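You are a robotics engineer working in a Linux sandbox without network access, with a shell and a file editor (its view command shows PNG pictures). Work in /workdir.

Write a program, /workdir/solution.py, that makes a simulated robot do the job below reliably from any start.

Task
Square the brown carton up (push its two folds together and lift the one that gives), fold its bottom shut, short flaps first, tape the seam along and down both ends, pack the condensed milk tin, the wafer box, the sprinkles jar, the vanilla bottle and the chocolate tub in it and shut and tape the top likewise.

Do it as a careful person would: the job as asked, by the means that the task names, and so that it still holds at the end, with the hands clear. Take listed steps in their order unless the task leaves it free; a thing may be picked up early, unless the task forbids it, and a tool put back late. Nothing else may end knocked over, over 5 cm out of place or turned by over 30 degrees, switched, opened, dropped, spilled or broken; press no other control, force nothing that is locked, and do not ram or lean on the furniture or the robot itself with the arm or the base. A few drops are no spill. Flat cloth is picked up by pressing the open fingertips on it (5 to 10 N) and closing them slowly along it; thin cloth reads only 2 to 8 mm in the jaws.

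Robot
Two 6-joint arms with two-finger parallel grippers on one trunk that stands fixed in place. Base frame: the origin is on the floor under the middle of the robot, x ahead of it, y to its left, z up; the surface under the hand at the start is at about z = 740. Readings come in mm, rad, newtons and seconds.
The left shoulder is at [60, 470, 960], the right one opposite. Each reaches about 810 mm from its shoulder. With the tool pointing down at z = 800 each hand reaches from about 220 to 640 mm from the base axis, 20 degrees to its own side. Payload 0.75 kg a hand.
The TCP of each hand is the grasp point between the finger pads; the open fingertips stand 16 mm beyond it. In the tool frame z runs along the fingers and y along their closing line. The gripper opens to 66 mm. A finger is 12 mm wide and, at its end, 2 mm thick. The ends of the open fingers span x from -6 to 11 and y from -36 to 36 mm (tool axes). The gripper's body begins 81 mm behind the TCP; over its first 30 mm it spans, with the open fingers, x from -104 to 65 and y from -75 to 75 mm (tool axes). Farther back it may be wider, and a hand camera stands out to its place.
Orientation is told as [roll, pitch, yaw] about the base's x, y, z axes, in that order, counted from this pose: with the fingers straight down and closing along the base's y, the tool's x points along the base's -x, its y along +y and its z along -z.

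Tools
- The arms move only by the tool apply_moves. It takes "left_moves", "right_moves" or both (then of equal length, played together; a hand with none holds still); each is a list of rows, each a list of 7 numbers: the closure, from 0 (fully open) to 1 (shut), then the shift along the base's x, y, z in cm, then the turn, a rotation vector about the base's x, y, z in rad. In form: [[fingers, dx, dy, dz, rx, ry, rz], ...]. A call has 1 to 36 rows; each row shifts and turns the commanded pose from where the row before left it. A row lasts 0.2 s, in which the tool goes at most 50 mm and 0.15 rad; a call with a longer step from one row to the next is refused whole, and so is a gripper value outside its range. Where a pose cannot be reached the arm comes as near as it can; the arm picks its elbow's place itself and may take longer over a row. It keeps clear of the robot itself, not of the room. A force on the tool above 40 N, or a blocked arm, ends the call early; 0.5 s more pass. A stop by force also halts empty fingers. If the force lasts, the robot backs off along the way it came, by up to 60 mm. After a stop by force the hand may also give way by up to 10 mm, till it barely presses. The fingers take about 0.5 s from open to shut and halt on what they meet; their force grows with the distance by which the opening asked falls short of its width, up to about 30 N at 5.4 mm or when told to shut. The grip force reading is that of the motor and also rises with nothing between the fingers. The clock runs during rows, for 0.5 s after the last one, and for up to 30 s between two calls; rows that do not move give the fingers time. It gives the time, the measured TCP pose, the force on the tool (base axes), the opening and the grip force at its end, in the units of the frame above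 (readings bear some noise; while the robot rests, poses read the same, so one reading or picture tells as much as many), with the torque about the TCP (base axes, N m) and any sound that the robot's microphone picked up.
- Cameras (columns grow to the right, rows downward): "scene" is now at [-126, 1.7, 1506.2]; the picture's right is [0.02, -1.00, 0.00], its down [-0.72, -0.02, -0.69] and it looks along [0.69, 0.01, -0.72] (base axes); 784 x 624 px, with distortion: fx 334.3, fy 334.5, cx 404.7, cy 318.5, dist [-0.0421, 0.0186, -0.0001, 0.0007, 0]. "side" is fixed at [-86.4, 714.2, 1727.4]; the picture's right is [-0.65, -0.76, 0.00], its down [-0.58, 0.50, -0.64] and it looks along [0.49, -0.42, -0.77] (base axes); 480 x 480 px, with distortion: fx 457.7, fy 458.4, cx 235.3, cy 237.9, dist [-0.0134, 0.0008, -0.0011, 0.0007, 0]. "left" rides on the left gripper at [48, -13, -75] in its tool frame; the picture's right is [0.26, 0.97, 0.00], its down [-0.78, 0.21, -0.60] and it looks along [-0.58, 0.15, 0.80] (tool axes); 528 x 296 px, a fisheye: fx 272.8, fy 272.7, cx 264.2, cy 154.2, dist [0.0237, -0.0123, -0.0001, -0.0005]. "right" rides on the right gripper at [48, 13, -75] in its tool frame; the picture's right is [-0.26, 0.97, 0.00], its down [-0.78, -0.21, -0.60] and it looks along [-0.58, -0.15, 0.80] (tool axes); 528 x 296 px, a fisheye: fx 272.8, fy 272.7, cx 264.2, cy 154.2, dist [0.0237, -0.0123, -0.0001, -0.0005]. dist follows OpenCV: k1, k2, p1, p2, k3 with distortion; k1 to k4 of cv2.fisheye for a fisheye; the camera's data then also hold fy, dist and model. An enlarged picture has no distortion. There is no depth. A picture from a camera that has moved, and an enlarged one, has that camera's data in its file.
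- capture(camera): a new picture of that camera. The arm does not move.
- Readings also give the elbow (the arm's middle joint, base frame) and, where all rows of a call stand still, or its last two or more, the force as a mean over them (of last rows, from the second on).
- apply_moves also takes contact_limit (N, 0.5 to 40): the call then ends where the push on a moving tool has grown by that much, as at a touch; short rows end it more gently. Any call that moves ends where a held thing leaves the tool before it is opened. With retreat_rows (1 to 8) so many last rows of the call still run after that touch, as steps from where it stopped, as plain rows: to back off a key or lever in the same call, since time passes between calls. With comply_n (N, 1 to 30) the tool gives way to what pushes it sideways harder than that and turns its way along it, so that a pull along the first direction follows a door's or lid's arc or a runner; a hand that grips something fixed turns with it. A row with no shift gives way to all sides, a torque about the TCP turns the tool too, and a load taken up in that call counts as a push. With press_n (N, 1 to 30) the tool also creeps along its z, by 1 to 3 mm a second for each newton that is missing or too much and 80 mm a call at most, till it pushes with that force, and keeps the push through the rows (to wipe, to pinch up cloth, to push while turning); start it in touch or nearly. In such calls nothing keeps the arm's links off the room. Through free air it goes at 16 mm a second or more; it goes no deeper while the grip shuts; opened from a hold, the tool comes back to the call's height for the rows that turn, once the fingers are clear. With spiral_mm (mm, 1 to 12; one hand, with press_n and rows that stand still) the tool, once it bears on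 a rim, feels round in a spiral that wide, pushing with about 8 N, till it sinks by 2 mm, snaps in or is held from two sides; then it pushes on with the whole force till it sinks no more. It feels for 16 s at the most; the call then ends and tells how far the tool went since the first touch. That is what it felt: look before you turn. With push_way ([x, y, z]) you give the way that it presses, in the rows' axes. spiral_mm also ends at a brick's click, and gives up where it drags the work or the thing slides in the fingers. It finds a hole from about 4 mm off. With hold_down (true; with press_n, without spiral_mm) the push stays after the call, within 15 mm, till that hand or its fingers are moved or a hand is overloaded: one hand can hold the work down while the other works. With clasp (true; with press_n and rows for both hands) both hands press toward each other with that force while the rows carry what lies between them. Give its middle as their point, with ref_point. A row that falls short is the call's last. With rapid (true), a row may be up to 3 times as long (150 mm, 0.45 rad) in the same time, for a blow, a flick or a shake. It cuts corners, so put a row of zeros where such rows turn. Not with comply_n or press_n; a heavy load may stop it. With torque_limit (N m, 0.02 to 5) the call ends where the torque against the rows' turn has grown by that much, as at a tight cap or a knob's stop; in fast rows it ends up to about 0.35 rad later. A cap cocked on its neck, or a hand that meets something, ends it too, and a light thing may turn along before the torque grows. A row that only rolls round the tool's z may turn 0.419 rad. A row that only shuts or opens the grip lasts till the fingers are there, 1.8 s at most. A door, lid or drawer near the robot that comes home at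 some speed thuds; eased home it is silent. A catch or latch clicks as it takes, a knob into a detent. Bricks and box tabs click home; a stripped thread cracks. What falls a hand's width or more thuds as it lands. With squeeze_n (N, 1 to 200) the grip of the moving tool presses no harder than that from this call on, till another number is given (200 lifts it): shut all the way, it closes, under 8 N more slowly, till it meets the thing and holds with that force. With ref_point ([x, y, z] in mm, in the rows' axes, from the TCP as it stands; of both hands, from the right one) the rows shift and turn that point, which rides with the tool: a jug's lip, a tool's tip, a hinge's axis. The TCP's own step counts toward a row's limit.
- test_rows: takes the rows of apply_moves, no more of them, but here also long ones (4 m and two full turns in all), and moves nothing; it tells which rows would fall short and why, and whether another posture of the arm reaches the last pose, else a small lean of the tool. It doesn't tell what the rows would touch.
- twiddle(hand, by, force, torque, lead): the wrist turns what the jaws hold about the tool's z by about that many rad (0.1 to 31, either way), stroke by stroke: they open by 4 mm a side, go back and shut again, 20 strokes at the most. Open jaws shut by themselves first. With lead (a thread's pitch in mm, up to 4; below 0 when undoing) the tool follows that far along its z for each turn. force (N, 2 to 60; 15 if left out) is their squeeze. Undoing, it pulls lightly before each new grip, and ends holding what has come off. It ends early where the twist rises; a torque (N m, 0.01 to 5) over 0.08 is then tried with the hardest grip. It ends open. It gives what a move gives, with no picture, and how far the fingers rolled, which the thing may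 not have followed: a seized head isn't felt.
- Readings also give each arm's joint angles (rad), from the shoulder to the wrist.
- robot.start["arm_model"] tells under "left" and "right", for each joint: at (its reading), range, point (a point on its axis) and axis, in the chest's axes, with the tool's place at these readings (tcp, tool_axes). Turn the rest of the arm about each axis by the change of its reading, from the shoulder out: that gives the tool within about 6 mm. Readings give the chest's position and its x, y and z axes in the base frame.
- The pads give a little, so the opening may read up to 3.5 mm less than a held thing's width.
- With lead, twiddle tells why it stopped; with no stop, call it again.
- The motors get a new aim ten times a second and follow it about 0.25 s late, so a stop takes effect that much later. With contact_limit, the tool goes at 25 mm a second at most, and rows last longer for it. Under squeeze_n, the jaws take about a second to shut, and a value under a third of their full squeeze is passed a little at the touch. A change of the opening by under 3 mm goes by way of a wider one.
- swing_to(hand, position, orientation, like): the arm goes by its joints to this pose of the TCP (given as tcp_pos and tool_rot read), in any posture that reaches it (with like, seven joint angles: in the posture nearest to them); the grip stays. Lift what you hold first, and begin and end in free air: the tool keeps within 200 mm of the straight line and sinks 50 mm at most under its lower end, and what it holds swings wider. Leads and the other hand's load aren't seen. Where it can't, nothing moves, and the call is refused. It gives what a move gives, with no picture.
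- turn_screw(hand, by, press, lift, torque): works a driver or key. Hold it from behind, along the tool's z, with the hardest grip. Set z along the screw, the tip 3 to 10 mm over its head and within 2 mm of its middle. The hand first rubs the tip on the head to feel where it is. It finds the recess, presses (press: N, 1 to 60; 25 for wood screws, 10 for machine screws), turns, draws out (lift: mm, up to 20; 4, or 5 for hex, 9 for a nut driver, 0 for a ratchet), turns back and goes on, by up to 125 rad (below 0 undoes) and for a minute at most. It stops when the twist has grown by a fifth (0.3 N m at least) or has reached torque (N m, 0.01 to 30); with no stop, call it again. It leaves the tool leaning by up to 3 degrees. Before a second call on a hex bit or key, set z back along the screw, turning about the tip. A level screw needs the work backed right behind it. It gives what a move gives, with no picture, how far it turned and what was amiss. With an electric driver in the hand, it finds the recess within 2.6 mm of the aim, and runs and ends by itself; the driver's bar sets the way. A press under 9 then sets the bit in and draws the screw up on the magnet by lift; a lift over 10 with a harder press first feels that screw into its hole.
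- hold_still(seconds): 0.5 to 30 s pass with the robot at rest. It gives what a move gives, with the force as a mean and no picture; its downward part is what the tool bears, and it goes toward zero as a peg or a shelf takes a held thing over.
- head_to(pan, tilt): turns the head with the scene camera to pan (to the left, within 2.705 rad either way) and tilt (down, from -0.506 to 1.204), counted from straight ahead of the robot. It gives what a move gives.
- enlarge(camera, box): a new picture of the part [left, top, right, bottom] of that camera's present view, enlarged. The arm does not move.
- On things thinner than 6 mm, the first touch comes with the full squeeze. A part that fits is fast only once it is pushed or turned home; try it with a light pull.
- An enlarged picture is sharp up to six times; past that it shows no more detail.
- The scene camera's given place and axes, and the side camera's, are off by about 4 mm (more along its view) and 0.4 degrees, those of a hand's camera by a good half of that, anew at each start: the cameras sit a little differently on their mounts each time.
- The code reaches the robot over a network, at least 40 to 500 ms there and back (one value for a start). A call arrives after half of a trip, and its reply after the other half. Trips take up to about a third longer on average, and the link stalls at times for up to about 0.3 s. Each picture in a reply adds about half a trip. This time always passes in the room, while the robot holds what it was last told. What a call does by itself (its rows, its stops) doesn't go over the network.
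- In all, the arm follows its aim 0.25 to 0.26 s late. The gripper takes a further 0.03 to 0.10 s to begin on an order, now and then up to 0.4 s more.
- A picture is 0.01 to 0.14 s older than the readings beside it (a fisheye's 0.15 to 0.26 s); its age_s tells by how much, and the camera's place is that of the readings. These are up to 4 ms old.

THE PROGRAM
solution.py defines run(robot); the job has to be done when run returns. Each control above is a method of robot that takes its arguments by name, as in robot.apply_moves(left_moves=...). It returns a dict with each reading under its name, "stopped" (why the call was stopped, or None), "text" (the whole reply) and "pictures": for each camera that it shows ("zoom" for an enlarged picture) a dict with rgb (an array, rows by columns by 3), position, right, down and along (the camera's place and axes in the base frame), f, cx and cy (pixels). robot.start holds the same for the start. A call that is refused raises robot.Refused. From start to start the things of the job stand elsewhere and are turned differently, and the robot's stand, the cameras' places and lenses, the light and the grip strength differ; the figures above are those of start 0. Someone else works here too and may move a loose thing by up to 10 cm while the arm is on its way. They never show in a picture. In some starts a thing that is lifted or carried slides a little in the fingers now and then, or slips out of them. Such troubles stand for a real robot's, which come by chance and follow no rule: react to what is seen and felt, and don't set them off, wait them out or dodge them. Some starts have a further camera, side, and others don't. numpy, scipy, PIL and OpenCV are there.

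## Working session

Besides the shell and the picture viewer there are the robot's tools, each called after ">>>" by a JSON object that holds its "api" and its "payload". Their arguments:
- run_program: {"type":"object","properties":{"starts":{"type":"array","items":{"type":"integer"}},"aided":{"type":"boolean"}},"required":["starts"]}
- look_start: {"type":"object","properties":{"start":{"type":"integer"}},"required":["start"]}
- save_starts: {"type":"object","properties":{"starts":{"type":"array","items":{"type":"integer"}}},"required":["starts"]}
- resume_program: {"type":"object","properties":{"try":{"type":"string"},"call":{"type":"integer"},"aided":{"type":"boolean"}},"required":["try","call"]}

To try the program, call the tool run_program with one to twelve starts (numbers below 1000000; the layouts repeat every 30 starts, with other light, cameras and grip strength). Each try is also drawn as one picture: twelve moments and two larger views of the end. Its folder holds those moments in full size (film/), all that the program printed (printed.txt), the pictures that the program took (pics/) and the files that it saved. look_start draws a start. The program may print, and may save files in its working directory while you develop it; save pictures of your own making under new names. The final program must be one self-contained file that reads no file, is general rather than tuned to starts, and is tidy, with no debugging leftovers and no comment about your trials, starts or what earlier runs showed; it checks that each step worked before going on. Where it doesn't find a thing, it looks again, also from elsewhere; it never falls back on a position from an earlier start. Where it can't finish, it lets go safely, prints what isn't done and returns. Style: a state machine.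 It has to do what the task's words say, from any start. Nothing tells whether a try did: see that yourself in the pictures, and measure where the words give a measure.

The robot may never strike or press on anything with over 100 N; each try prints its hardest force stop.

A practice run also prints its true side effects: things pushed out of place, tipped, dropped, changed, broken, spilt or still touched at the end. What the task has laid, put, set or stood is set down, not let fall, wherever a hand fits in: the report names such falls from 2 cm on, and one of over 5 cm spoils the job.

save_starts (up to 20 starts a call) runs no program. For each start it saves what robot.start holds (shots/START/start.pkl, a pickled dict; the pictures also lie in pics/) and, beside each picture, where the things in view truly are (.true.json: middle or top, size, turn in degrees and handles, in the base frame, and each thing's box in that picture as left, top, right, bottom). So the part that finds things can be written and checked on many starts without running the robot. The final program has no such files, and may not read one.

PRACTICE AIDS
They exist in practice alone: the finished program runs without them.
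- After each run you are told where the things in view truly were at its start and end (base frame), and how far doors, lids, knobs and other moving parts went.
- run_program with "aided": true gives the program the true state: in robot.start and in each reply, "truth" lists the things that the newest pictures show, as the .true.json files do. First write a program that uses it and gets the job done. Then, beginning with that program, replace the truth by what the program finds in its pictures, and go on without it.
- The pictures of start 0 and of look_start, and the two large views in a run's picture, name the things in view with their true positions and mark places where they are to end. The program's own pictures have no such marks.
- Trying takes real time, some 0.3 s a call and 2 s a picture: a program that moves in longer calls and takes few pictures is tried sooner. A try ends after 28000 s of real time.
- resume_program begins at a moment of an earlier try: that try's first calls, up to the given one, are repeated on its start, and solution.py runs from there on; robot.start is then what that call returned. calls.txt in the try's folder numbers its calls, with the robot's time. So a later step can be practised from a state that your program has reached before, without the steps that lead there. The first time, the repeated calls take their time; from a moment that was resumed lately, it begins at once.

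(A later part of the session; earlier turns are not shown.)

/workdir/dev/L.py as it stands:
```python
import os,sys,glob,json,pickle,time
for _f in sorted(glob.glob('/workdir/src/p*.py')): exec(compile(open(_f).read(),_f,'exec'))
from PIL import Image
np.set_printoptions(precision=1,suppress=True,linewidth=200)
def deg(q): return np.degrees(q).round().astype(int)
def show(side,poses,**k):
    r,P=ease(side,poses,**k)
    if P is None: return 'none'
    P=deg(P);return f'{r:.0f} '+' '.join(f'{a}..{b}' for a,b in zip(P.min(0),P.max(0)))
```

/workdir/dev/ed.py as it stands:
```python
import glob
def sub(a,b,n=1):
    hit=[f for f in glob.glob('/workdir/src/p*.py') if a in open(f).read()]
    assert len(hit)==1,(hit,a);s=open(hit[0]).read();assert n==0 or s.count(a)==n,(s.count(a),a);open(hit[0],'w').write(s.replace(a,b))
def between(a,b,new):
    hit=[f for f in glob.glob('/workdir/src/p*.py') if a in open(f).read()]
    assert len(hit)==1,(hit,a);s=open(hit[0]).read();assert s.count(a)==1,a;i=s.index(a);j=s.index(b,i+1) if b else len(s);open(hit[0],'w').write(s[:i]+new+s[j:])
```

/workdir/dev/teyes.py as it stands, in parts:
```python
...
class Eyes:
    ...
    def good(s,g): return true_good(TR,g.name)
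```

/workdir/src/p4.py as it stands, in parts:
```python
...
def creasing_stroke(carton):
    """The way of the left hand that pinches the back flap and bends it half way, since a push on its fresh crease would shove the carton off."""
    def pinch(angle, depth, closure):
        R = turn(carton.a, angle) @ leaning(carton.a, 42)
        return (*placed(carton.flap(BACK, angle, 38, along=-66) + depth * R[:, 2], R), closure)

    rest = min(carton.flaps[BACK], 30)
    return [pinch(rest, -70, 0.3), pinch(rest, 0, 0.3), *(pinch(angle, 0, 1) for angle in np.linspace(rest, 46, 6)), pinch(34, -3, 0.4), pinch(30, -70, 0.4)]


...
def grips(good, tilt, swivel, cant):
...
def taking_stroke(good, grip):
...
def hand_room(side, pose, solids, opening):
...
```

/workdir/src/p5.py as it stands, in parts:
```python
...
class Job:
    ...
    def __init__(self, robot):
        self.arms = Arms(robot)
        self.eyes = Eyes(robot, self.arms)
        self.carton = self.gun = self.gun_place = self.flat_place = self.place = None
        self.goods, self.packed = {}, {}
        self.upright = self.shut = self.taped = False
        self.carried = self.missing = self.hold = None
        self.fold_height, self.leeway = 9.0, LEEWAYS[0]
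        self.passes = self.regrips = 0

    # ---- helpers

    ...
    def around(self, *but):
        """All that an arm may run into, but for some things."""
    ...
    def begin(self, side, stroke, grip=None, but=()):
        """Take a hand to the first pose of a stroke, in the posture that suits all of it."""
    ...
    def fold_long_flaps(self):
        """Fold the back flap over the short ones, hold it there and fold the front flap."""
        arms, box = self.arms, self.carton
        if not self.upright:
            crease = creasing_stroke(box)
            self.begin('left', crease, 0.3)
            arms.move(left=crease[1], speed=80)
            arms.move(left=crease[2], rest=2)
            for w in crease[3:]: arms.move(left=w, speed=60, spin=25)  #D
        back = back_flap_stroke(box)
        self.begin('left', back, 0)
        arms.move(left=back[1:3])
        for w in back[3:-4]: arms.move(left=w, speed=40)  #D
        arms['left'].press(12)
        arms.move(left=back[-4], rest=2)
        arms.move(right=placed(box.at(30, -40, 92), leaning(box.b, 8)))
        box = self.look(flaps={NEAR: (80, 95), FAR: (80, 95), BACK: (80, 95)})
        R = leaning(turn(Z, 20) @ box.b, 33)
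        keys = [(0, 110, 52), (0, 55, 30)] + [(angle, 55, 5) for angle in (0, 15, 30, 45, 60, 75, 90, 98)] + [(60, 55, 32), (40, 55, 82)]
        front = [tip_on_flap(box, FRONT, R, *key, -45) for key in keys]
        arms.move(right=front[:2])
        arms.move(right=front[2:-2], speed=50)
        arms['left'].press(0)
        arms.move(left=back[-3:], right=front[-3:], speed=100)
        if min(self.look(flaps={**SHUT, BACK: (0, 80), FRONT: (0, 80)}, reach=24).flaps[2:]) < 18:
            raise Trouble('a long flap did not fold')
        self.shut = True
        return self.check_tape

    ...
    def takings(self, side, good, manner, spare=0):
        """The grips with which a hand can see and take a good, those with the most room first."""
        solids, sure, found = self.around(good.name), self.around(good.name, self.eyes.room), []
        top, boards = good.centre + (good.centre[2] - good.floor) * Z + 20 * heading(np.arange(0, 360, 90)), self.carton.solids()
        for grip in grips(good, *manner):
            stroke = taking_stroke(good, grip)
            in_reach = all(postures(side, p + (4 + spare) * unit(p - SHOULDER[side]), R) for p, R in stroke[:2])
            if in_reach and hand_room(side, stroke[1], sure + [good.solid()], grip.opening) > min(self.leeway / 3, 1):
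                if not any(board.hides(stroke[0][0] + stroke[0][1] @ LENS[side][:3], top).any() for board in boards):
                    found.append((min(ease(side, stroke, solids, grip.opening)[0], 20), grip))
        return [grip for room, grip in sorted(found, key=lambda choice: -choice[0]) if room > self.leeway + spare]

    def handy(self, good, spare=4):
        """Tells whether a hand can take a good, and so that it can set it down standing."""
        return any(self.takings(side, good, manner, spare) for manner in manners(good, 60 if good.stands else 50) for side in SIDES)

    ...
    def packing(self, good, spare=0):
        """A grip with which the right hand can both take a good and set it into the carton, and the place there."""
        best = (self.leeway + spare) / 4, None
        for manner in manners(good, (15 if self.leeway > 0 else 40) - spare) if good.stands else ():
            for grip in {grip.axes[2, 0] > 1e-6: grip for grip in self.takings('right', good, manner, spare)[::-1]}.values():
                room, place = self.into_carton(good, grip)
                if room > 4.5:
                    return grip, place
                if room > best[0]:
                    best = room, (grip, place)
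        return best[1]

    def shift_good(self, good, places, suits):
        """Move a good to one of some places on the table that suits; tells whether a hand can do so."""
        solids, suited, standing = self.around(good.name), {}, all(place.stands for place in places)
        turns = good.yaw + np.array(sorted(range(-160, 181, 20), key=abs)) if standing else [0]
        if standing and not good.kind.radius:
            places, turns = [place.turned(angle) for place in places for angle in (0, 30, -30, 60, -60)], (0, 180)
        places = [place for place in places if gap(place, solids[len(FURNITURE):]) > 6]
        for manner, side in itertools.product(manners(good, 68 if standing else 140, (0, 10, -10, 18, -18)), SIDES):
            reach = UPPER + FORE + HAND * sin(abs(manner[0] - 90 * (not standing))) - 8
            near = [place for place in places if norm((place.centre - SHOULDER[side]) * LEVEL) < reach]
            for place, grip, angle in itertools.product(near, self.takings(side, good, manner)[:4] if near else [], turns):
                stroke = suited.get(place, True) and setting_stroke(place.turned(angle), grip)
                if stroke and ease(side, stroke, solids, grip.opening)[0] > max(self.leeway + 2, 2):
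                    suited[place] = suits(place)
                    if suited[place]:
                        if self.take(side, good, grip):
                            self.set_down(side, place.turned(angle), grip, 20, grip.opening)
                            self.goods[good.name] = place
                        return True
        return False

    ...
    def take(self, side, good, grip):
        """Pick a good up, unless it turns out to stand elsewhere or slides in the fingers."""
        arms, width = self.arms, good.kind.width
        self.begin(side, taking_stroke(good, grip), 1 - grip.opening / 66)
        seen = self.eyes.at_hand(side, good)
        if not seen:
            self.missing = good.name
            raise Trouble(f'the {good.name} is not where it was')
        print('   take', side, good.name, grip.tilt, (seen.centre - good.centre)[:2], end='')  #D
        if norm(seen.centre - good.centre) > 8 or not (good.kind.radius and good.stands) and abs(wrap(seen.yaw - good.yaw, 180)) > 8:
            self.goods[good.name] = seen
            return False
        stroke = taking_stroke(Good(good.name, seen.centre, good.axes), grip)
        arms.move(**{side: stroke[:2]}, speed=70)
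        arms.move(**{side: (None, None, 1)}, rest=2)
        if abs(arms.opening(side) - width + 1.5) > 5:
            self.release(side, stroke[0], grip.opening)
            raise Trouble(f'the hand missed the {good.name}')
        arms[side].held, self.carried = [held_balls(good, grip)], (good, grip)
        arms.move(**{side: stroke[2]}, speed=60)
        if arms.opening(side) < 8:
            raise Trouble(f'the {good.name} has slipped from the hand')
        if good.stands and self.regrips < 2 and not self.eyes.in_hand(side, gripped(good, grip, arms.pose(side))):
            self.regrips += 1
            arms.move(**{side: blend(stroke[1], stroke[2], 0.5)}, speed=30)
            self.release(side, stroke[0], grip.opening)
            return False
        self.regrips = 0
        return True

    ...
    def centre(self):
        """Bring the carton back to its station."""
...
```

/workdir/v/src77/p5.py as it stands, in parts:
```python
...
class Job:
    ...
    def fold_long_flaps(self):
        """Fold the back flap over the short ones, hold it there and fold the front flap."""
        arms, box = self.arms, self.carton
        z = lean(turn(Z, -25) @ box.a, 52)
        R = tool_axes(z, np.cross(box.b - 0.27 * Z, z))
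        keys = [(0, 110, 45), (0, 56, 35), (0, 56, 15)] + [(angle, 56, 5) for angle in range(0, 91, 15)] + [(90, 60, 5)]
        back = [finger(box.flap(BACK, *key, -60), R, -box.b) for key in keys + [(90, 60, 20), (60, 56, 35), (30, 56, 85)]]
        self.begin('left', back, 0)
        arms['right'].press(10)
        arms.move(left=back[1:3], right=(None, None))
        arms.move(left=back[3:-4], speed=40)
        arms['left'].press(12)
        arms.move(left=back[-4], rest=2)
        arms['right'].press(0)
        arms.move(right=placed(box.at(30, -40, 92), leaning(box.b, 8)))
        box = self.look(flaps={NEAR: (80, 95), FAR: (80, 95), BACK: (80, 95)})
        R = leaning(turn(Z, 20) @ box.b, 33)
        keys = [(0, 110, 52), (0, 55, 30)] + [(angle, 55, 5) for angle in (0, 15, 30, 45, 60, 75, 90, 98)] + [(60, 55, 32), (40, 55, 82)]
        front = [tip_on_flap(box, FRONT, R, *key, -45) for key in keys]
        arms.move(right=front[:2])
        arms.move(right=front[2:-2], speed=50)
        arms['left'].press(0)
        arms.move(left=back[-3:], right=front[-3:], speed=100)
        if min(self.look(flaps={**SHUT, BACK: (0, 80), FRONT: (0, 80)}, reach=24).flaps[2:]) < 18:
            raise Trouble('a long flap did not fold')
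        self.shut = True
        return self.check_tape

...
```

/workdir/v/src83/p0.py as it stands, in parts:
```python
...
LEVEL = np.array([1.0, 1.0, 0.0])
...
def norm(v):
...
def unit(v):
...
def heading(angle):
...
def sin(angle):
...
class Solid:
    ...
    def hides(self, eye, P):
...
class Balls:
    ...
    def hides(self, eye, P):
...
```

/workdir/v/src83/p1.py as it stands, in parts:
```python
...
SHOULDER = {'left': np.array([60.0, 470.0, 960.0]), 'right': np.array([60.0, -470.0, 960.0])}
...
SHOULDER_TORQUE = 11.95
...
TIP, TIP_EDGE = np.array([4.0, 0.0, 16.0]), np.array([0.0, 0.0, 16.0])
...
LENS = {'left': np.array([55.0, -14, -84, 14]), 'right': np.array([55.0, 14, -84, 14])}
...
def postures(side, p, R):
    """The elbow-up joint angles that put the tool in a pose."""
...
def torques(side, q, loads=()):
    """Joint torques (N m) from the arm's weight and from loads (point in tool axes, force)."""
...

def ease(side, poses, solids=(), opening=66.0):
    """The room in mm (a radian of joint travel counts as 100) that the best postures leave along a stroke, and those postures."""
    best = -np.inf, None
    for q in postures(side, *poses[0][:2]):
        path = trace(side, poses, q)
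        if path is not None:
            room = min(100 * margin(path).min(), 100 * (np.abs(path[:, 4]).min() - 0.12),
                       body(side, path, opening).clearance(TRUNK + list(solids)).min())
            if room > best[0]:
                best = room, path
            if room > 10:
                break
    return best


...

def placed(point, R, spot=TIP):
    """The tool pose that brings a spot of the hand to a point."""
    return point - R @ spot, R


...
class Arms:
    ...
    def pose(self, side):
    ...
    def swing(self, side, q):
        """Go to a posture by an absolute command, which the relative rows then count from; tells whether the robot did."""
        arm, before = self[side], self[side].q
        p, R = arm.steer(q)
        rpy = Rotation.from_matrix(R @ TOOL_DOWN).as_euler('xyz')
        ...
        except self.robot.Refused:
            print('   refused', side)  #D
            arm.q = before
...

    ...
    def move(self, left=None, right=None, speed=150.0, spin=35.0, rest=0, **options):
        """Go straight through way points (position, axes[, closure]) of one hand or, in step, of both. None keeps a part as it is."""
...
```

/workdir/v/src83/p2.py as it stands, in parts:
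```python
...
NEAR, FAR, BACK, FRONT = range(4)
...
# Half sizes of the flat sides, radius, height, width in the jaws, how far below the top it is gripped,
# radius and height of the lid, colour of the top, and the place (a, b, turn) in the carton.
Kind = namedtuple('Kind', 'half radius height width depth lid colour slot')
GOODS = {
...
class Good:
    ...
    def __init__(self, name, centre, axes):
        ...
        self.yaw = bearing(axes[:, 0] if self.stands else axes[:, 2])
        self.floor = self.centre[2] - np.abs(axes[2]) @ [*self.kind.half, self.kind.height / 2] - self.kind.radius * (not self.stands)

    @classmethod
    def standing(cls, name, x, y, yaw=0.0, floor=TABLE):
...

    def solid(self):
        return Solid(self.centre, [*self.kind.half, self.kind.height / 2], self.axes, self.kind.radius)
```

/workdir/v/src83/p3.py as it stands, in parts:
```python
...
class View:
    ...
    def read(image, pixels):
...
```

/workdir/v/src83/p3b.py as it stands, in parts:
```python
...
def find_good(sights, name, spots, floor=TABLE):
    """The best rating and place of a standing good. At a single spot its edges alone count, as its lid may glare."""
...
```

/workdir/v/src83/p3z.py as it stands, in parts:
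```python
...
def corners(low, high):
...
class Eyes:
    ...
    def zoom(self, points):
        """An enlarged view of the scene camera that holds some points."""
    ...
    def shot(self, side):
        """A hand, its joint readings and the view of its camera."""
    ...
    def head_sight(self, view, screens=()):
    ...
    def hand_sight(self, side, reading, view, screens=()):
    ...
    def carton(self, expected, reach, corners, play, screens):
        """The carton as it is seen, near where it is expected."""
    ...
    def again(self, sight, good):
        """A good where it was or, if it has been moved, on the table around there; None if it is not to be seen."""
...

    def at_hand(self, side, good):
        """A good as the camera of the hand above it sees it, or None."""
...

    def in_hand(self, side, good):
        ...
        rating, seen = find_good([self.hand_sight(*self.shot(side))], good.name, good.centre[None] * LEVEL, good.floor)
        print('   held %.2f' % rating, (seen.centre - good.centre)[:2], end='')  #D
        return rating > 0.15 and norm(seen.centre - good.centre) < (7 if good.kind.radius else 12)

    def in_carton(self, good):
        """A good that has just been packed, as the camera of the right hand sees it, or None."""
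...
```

```bash
cd /workdir && cat > /tmp/e.py <<'E'
exec(open('/workdir/dev/ed.py').read())
sub("""    rest = min(carton.flaps[BACK], 30)
    return [pinch(rest, -70, 0.3), pinch(rest, 0, 0.3), *(pinch(angle, 0, 1) for angle in np.linspace(rest, 46, 6)), pinch(34, -3, 0.4), pinch(30, -70, 0.4)]""",
"""    return [pinch(0, -70, 0.3), pinch(0, 0, 0.3), *(pinch(angle, 0, 1) for angle in range(0, 46, 9)), pinch(34, -3, 0.4), pinch(30, -70, 0.4)]""")
sub("""        if not self.upright:
            crease""","""        if not self.upright and box.flaps[BACK] < 10:
            crease""")
sub("            for w in crease[3:]: arms.move(left=w, speed=60, spin=25)  #D\n","            arms.move(left=crease[3:], speed=60, spin=25)\n")
sub("        for w in back[3:-4]: arms.move(left=w, speed=40)  #D\n","        arms.move(left=back[3:-4], speed=40)\n")
E
python3 /tmp/e.py; sed -n 1,215p src/p3b.py
```

```text
# ---------------------------------------------------------------- finding things

# The tones of the table: lightness, red against green and green against blue, all as logarithms.
WOOD = np.float32([0.0, 0.22, 0.33])


def lines(ends, spacing):
    """Points along straight lines, and their directions."""
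    found = []
    for a, b in np.array(ends, float):
        n = max(int(norm(b - a) / spacing), 1)
        found += [(a + (k + 0.5) / n * (b - a), unit(b - a)) for k in range(n)]
    return np.array(found)


def arc(centre, radius, span=180, spacing=7):
    """Points along a level circle, so far to both sides of the x axis, and their directions."""
    n = int(np.radians(2 * span) * radius / spacing)
    angles = (np.arange(n) + 0.5) / n * 2 * span - span
    return np.stack([centre + radius * heading(angles), heading(angles + 90)], 1)


def ring(points):
    return list(zip(points, np.roll(points, 1, 0)))


def drum(centre, radius, half, eye):
    """The edges that an eye sees of a cylinder along the z axis."""
    ray = eye - centre
    span, R = np.degrees(np.arccos(min(radius / norm(ray * LEVEL), 0.9))), turn(Z, bearing(ray))
    rims = [arc(s * half * Z, radius, 180 if s * ray[2] > half else span, 4) for s in (1, -1)]
    sides = lines([(radius * heading(s * span) - half * Z, radius * heading(s * span) + half * Z) for s in (1, -1)], 4)
    return np.vstack(rims + [sides]) @ R.T + [centre, 0 * Z]


class Sight:
    """A view prepared for finding things: its colours, balanced by that of the table, its edges, and what may stand in the way."""

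    def __init__(self, view, screens):
        self.view, self.screens = view, screens
        logs = np.log(blur(view.rgb.astype(np.float32), 1.3 if view.angles is None else 0.8) + 10)
        light, red, yellow = logs.mean(-1), logs[..., 0] - logs[..., 1], logs[..., 1] - logs[..., 2]
        wooden = (red > 0.05) & (red < 0.4) & (yellow > 0.15) & (yellow < 0.55)
        wooden |= not wooden.any()
        self.tones = np.dstack([light, red, yellow])
        self.tones += WOOD - np.median(self.tones[wooden], 0)
        self.warmth = np.percentile(self.tones[wooden][:, 1:].sum(1), 80)
        features = np.dstack([light, 3 * (red - 0.6 * yellow), yellow]) * np.float32(60)
        dx, dy = (cv2.Sobel(features, -1, *order, scale=1 / 8) for order in ((1, 0), (0, 1)))
        xx, yy, xy = (dx * dx).sum(-1), (dy * dy).sum(-1), (dx * dy).sum(-1)
        energy = xx + yy + 1e-6
        crest = (energy / cv2.dilate(energy, np.ones((3, 3), np.uint8))) ** 2
        self.edges = np.dstack([yy - xx, -2 * xy]) * (crest / (energy + 2.5 * np.median(energy) + 0.1))[..., None]
        self.blurred, self.masks = {}, {}

    def shows(self, P, more=()):
        pixels = self.view.project(P)
        seen = ((pixels > 2) & (pixels < self.view.size - 3)).all(-1)
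        for screen in (*more, *self.screens):
            seen[seen] = ~screen.hides(self.view.place, P[seen])
        return seen

    def colour(self, name):
        """Which pixels have a colour; None stands for any."""
        if name not in self.masks:
            self.masks = {name: np.float32(self.colours()[name] if name else np.ones(self.view.size[::-1]))}
        return self.masks[name]

    def colours(self):
        light, red, yellow = np.moveaxis(self.tones, -1, 0)
        glaring = self.view.rgb[..., 0] > 243
        return {'silver': (light > -0.5) & (abs(red - 0.01) < 0.1) & (abs(yellow - 0.05) < 0.15),
                'black': (light < (-0.35 if self.view.angles is None else 0.4)) & (abs(red - 0.03) < 0.13) & (abs(yellow - 0.03) < 0.17),
                'blue': (red < -0.15) & (yellow < -0.08),
                'green': (red < -0.15) & (yellow > 0.1),
                'lime': (light > -0.5) & (red < 0.04) & (yellow > 0.2),
                'wood': (light > -0.8) & (red < 0.45) & (yellow > 0.12) & (yellow < 0.58)
                & ((red > 0.05 + 0.25 * yellow) & (red + yellow > 0.52 * self.warmth) | glaring),
                'pink': (red > 0.17) & (yellow < 0.02),
                'yellow': (light > -0.35) & (yellow - red > 0.3) & (red > -0.08)}

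    def agreement(self, pixels, ways, sigma):
        """How well the picture's edges, blurred over so many pixels, run along given directions at given pixels."""
        level = int(np.clip(np.round(2 * np.log2(sigma)), 0, 7))
        if level not in self.blurred:
            self.blurred[level] = np.int16(blur(self.edges, 2 ** (level / 2)) * np.float32(1000 * np.hypot(1, 2 ** (level / 2))))
        field, (u, v) = self.view.read(self.blurred[level], pixels) / 1000, np.moveaxis(unit(ways + 1e-9), -1, 0)
        return np.clip(field[..., 0] * (u * u - v * v) + field[..., 1] * 2 * u * v, -0.2, 1.1)

    def match(self, shape, poses, reach):
        """How well the edges of a shape, which may be off by a reach, are seen at each of some poses (x, y, yaw) on the table."""
        places = poses * LEVEL + TABLE * Z
        return self.match_in_space(shape, places, turn(Z, poses[:, 2]), reach * self.view.scale(places.mean(0) + shape[:, 0].mean(0)))

    def match_in_space(self, shape, places, axes, sigma):
        if len(places) > 500:
            return np.concatenate([self.match_in_space(shape, places[k:k + 500], axes[k:k + 500], sigma) for k in range(0, len(places), 500)])
        R = np.swapaxes(axes, 1, 2)
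        P = places[:, None] + shape[:, 0] @ R
        pixels = self.view.project(P)
        ways = self.view.project(P + shape[:, 1] @ R) - pixels
        weights = norm(ways) + 1e-6
        return (self.agreement(pixels, ways, sigma) * weights).sum(1) / weights.sum(1)


def grid(*axes):
    return np.stack(np.meshgrid(*axes, indexing='ij'), -1).reshape(-1, len(axes)).astype(float)


def climb(rate, pose, step, twist):
    """The best pose nearby and its rating, sought in ever finer steps; twist is the turn that goes with a shift of 1 mm."""
    steps = grid(range(-2, 3), range(-2, 3), range(-2, 3) if twist else [0]) * [1, 1, twist]
    while True:
        ratings = rate(pose + step * steps, step)
        pose, step = pose + step * steps[ratings.argmax()], step / 2
        if step < 0.3:
            return ratings.max(), pose


def peaks(poses, ratings, number, apart):
    """The best poses that lie apart from each other."""
    found, ratings = [], ratings.copy()
    while len(found) < number and ratings.max() > 0:
        found.append(poses[ratings.argmax()])
        ratings[norm((poses - found[-1]) * LEVEL) < apart] = 0
    return found


def tinted(sights, colour, points, poses):
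    """For poses of a thing: the share of some of its points that are seen in a colour, and how much of them each sight shows."""
    P = (poses * LEVEL + TABLE * Z)[:, None] + points @ np.swapaxes(turn(Z, poses[:, 2]), 1, 2)
    seen = np.array([sight.shows(P[:, 0]) for sight in sights]) * [[1.0 + (sight.view.angles is None)] for sight in sights]
    shares = [sight.view.sample(sight.colour(colour), P)[0].mean(1) for sight in sights]
    return (shares * seen).sum(0) / (seen.sum(0) + 0.3), seen


def good_shape(kind):
    """The edges of a good; a round one faces the camera with its x axis."""
    top, (lid, thick) = kind.height * Z, kind.lid
    if not kind.radius:
        feet = np.array([[1, 1, 0], [1, -1, 0], [-1, -1, 0], [-1, 1, 0]]) * [*kind.half, 0]
        return np.vstack([lines(ring(feet + top), 6), lines(list(zip(feet, feet + top)), 16)])
    shoulder = top - (thick + 2.5 * (kind.radius - lid)) * Z
    sides = [(s * lid * Y + top, s * lid * Y + top - thick * Z) for s in (1, -1)] + [(s * kind.radius * Y, s * kind.radius * Y + shoulder) for s in (1, -1)]
    return np.vstack([arc(top, lid, spacing=4), arc(top - thick * Z, lid, 70), arc(0 * Z, kind.radius, 60, 12), lines(sides, 10)])


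def find_upright(sights, kind, spots):
    """The best rating and pose of a standing thing among some spots of the table."""
    shape, star = good_shape(kind), np.vstack([0 * X, heading(np.arange(0, 360, 60))])
    top, beside = kind.height * Z + 0.7 * kind.lid[0] * star, kind.height * Z + (kind.lid[0] + 16) * star
    best = 0.0, 0 * Z
    for spot in peaks(spots, tinted(sights, kind.colour, top, spots)[0] - 0.8 * tinted(sights, kind.colour, beside, spots)[0] - 0.1, 8, 18):
        seen = tinted(sights, kind.colour, top, spot[None])[1][:, 0]

        def rate(poses, reach):
            total = 0
            for sight, weight in zip(sights, seen):
                if weight:
                    facing = np.column_stack([poses[:, :2], bearing((sight.view.place - poses).T)])
                    total += weight * sight.match(shape, facing if kind.radius else poses, reach)
            return total / seen.sum()

        span = np.arange(-12, 13, 2 if kind.radius else 3)
        poses = spot + grid(span, span, [0] if kind.radius else range(0, 180, 9))
        ratings = rate(poses, 1.3 if kind.radius else 2.5) * tinted(sights, kind.colour, top, poses)[0]
        for start in peaks(poses, ratings - 0.6 * ratings.max(), 3, 6):
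            rating, pose = climb(rate, start, 1.3, 0 if kind.radius else 2)
            rating *= tinted(sights, kind.colour, top, pose[None])[0][0]
            if rating > best[0]:
                best = rating, pose
    return best


def find_good(sights, name, spots, floor=TABLE):
    """The best rating and place of a standing good. At a single spot its edges alone count, as its lid may glare."""
    kind = GOODS[name]
    rating, pose = find_upright(sights, kind._replace(height=kind.height + floor - TABLE, colour=kind.colour if len(spots) > 1 else None), spots)
    return rating, Good.standing(name, *pose, floor)


def find_fallen(sights, name, spots, floor=TABLE):
    """The best rating and place of a good that lies on its side."""
    kind, found = GOODS[name], []
    if not kind.radius:
        for (wide, high), roll in ((kind.half, 90), (kind.half[::-1], 0)):
            rating, pose = find_upright(sights, kind._replace(half=(kind.height / 2, wide), height=2 * high + floor - TABLE, lid=(wide, 0)), spots)
            found.append((rating, Good(name, [*pose[:2], floor + high], turn(Z, pose[2]) @ turn(Y, 90) @ turn(Z, roll))))
        return max(found, key=lambda choice: choice[0])
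    (lid, thick), top, middle = kind.lid, kind.height / 2, (kind.radius + floor - TABLE) * Z
    neck = thick + 2.5 * (kind.radius - lid)
    marks = middle + (top - thick / 2) * X + lid * np.array([lean(Y, 180 + angle) for angle in (-25, 0, 25)])

    def rate(poses, reach):
        share, seen = tinted(sights, kind.colour, marks, poses)
        axes, total = turn(Z, poses[:, 2].mean()) @ turn(Y, 90), 0
        for sight, weight in zip(sights, seen):
            eye = (sight.view.place - poses.mean(0) * LEVEL - TABLE * Z - middle) @ axes
            shape = np.vstack([drum(-neck / 2 * Z, kind.radius, top - neck / 2, eye), drum((top - thick / 2) * Z, lid, thick / 2, eye)])
            if weight.any():
                total = total + weight * sight.match(shape[::2] @ turn(Y, -90) + [middle, 0 * Z], poses, reach)
        return (0.6 + 0.4 * share) * total / (seen.sum(0) + 0.3)

    rounds = [spots + yaw * Z for yaw in range(0, 360, 12)]
    for pose in peaks(np.vstack(rounds), np.concatenate([rate(poses, 3) for poses in rounds]) + 1, 6, 6):
        found += [climb(rate, pose + yaw * Z, 2, 2) for yaw in (0, 180)]
    rating, pose = max(found, key=lambda choice: choice[0])
    return rating, Good(name, [*pose[:2], floor + kind.radius], turn(Z, pose[2]) @ turn(Y, 90))


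def find_marked(sights, colour, marks, shape, yaws):
    """The best rating and pose of a thing whose origin and some more marks show in a colour."""
    spots, best = grid(range(220, 720, 6), range(-700, 200, 6), [0]), (0.0, None)
```

```bash
cd /workdir && (python3 dev/dry.py $(seq 0 14) > /tmp/dry_a0.txt 2>&1 & python3 dev/dry.py $(seq 15 29) > /tmp/dry_a1.txt 2>&1; wait); cat /tmp/dry_a0.txt /tmp/dry_a1.txt | sed -E 's/[a-z_]+\([^)]*\) ?//g' | cut -c1-170
```

```text
Still running in the background as job /tmp/bash_jobs.1000/a3eea8f1d0bd (pid 4451).
```

```bash
cd /workdir && cat > /tmp/e.py <<'E'
exec(open('/workdir/dev/ed.py').read())
# weights
sub("# radius and height of the lid, colour of the top, and the place (a, b, turn) in the carton.","# radius and height of the lid, colour of the top, weight, and the place (a, b, turn) in the carton.")
sub("lid colour slot'","lid colour weight slot'")
for c,w in (('silver',1.9),('blue',0.6),('pink',1.0),('black',0.9),('yellow',0.8)):
    sub(f"), '{c}', (",f"), '{c}', {w}, (")
sub('''def ease(side, poses, solids=(), opening=66.0):
    """The room in mm (a radian of joint travel counts as 100) that the best postures leave along a stroke, and those postures."""''',
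'''def ease(side, poses, solids=(), opening=66.0, weight=0.0):
    """The room in mm that the best postures leave along a stroke, and those postures.

    A radian of joint travel counts as 100 mm, and a N m that the shoulder has to spare under a weight as 20 mm."""''')
sub('''            if room > best[0]:
                best = room, path
''','''            if weight:
                room = min(room, 6 + 20 * (SHOULDER_TORQUE - torques(side, path[-1], [(TIP, -weight * Z)])[1]))
            if room > best[0]:
                best = room, path
''')
sub("ease(side, stroke, solids, grip.opening)[0] > max(self.leeway + 2, 2)","ease(side, stroke, solids, grip.opening, good.kind.weight)[0] > max(self.leeway + 2, 2)")
between('''        """The grips with which a hand can see and take a good''','''    def handy(''','''        """The grips with which a hand can see and take a good, first those with the most room, a fair view and the fewest vain tries."""
        solids, sure, found = self.around(good.name), self.around(good.name, self.eyes.room), []
        top, boards = good.top + 20 * heading(np.arange(0, 360, 90)), self.carton.solids()
        for grip in grips(good, *manner):
            stroke = taking_stroke(good, grip)
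            eye = lens(side, stroke[0])
            in_reach = all(postures(side, p + (4 + spare) * unit(p - SHOULDER[side]), R) for p, R in stroke[:2])
            if in_reach and hand_room(side, stroke[1], sure + [good.solid()], grip.opening) > min(self.leeway / 3, 1):
                if not any(board.hides(eye, top).any() for board in boards):
                    trust = (20 if good.shows_top(eye) else 4) - 9 * sum(norm(eye - tried) < 25 for tried in self.vain_tries)
                    found.append((min(ease(side, stroke, solids, grip.opening, good.kind.weight)[0], trust), grip))
        return [grip for room, grip in sorted(found, key=lambda choice: -choice[0]) if room > self.leeway + spare]

''')
sub('''def placed(point, R, spot=TIP):''','''def lens(side, pose):
    return pose[0] + pose[1] @ LENS[side][:3]


def placed(point, R, spot=TIP):''')
sub('''self.kind.radius * (not self.stands)
''','''self.kind.radius * (not self.stands)
        self.top = self.centre + (self.centre[2] - self.floor) * Z
''')
sub('''    def solid(self):
''','''    def shows_top(self, eye):
        """Tells whether an eye looks down on the good steeply enough to place it by its top."""
        return unit(eye - self.top)[2] > sin(20) or not self.stands

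    def solid(self):
''')
sub('''        self.passes = self.regrips = 0
''','''        self.passes = self.regrips = 0
        self.vain_tries = []
''')
sub('''        self.begin(side, taking_stroke(good, grip), 1 - grip.opening / 66)
''','''        self.vain_tries.append(lens(side, taking_stroke(good, grip)[0]))
        self.begin(side, taking_stroke(good, grip), 1 - grip.opening / 66)
''')
sub('''        self.regrips = 0
        return True''','''        self.regrips, self.vain_tries = 0, []
        return True''')
between('''    def at_hand(self, side, good):''','''        print('   held''','''    def close_sight(self, side, good):
        """The sight of a hand that is near a good or, if that sees it only from the side, of the head."""
        if good.shows_top(lens(side, self.arms.pose(side))):
            return self.hand_sight(*self.shot(side))
        return self.head_sight(self.zoom(corners(good.centre - [130, 130, 45], good.centre + [130, 130, 45])))

    def at_hand(self, side, good):
        """A good as it is seen once a hand is about to take it, or None."""
        return self.again(self.close_sight(side, good), good)

    def in_hand(self, side, good):
        """Tells whether the good that a hand holds is seen upright where it should be."""
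        rating, seen = find_good([self.close_sight(side, good)], good.name, good.centre[None] * LEVEL, good.floor)
''')
E
python3 /tmp/e.py; grep -h "take left\|take right" runs/07[4-9]_*/printed.txt | sed 's/  */ /g' | awk '{for(i=1;i<=NF;i++) if($i ~ /^[0-9]+$/){if($i>=40)print; break}}' | cut -c1-120 | head -40
```

```text
 take left condensed milk tin 90 [-2. -2.]27 pack t549 tin[-2 -3 0]t90
 take left condensed milk tin 50 [ 0.5 -5. ]28 pack t581 tin[0 0 0]t180
 take left sprinkles jar 50 [ 0.5 -1. ]31 pack t706 
 take left wafer box 50 [-1. -1.] held 0.32 [16.5 5.3]25 pack t564 
 take left wafer box 50 [-1.9 -1. ] held 0.34 [13.6 3.7]26 pack t592 box[-5 1 0]t0
 take left wafer box 50 [-4.7 1.3]27 pack t627 box[-4 -1 0]t0
 take left chocolate tub 79 [ 1. -0.5]38 pack t919 tub[-3 -1 0]t89
 take left chocolate tub 90 [-1. 1.]39 pack t952 tub[-3 2 0]t89
 take left chocolate tub 90 [-1.5 3.5]40 pack t986 tub[-2 -1 0]t89
 take left chocolate tub 90 [0. 1.]41 pack t1019 tub[0 -2 0]t89
 take left chocolate tub 90 [2. 0.]42 pack t1052 tub[-4 0 0]t89
 take left chocolate tub 90 [-2. 2.5]43 pack t1086 tub[-4 0 0]t89
 take left chocolate tub 90 [-1. 1.5]44 pack t1119 tub[-3 -1 0]t89
 take left chocolate tub 90 [-0.5 1. ]45 pack t1152 tub[-3 -2 0]t89
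 take left chocolate tub 90 [-1. 0.]46 pack t1185 tub[-3 -2 0]t89
 take left chocolate tub 90 [-0.5 0. ]47 pack t1218 tub[-3 -2 0]t89
 take left chocolate tub 90 [-1. 0.]48 pack t1252 tub[-4 -2 0]t89
 take left chocolate tub 90 [-1.5 -0.5]49 pack t1286 tub[-4 -2 0]t89
 take left wafer box 40 [0.6 0.7] held 0.21 [-1.8 -3.7]2 make_room t152 box[4 -8 0]t0
 take left vanilla bottle 60 [-1.9 1. ] held 0.22 [ 1.3 -0.3] why the commanded pose is now the measured one
 take left vanilla bottle 60 [ 4. -1.7] held 0.13 [-11. 2.7]3 make_room t190 
 take left vanilla bottle 60 [ 3.4 -1. ] held 0.24 [-2.3 0.6]4 make_room t224 
 take left vanilla bottle 40 [-0.6 1. ] held 0.16 [15.2 -4.1]27 pack t624 
 take left vanilla bottle 40 [-1. 0.3] held 0.17 [ 4.9 -2.3]28 pack t654 bottle[-5 -2 0]t0
 take left wafer box 40 [0.7 0. ] held 0.17 [-0.6 -2.3]35 pack t815 
```

```bash
cd /workdir && cat > /tmp/e.py <<'E'
exec(open('/workdir/dev/ed.py').read())
between('''    def close_sight(self, side, good):''','''    def in_carton(''','''    def close_sights(self, side, good):
        """The sight of a hand that is near a good and, if that sees it only from the side, the sight of the head."""
        yield self.hand_sight(*self.shot(side))
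        if not good.shows_top(lens(side, self.arms.pose(side))):
            yield self.head_sight(self.zoom(corners(good.centre - [130, 130, 45], good.centre + [130, 130, 45])))

    def at_hand(self, side, good):
        """A good as it is seen once a hand is about to take it, or None."""
        found = filter(None, (self.again(sight, good) for sight in self.close_sights(side, good)))
        return min(found, key=lambda seen: norm(seen.centre - good.centre), default=None)

    def in_hand(self, side, good):
        """Tells whether the good that a hand holds is seen upright where it should be."""
        found = (find_good([sight], good.name, good.centre[None] * LEVEL, good.floor) for sight in self.close_sights(side, good))
        found = (print('   held %.2f' % r, (s.centre - good.centre)[:2], end='') or (r, s) for r, s in found)  #D
        return any(rating > 0.15 and norm(seen.centre - good.centre) < (7 if good.kind.radius else 12) for rating, seen in found)

''')
sub("            print('   refused', side)  #D","            print('   refused', side, sys.exc_info()[1], np.degrees(before), np.degrees(q))  #D")
E
python3 /tmp/e.py; cat /tmp/dry_a0.txt /tmp/dry_a1.txt | wc -l
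```

```text
26
```

```bash
cd /workdir; (nohup python3 dev/dry.py $(seq 0 29) > /tmp/dry_b.txt 2>&1 &) ; sleep 100; cat /tmp/dry_b.txt | cut -c1-200; dev/mk "SNAP=()"
```

```text
Traceback (most recent call last):
  File "/workdir/dev/dry.py", line 55, in <module>
    for s in sys.argv[1:]: dry(int(s),len(sys.argv)==2)
                           ~~~^^^^^^^^^^^^^^^^^^^^^^^^^
  File "/workdir/dev/dry.py", line 48, in dry
    NAME=state.__name__;M.clear();t0=time.time();state=state()
                                                       ~~~~~^^
  File "/workdir/src/p5.py", line 110, in survey
    self.carton, self.gun, self.goods = self.eyes.survey(self.tour())
                                        ~~~~~~~~~~~~~~~~^^^^^^^^^^^^^
  File "/workdir/dev/dry.py", line 41, in sv
    def sv(s,shots): s.room=pickle.load(open(f'/workdir/v/room{start}.pkl','rb'));f=pickle.load(open(f'/workdir/v/f{start}.pkl','rb'));return f[0].moved(f[0].pose) if hasattr(f[0],'pose') else Carton(
                                                                                    ~~~~~~~~~~~^^^^^^^^^^^^^^^^^^^^^^^^^^^^^^^^^^^^^^^
TypeError: Kind.__new__() missing 1 required positional argument: 'slot'
```

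```bash
cd /workdir && cat >> dev/S.py <<'E'
_kn=Kind.__new__
Kind.__new__=lambda c,*a,**k:_kn(c,*(a[:7]+(1.0,)+a[7:] if len(a)==8 else a),**k)
E
(nohup python3 dev/dry.py $(seq 0 29) > /tmp/dry_b.txt 2>&1 &) ; sleep 70; cat /tmp/dry_b.txt | cut -c1-200
```

```text
0 l-box0 | r-box10 l-tin0 r-tin5 l-jar22 r-jar10 l-bottle5 r-bottle10 l-tub22 r-tub5 t731 cpu12
```

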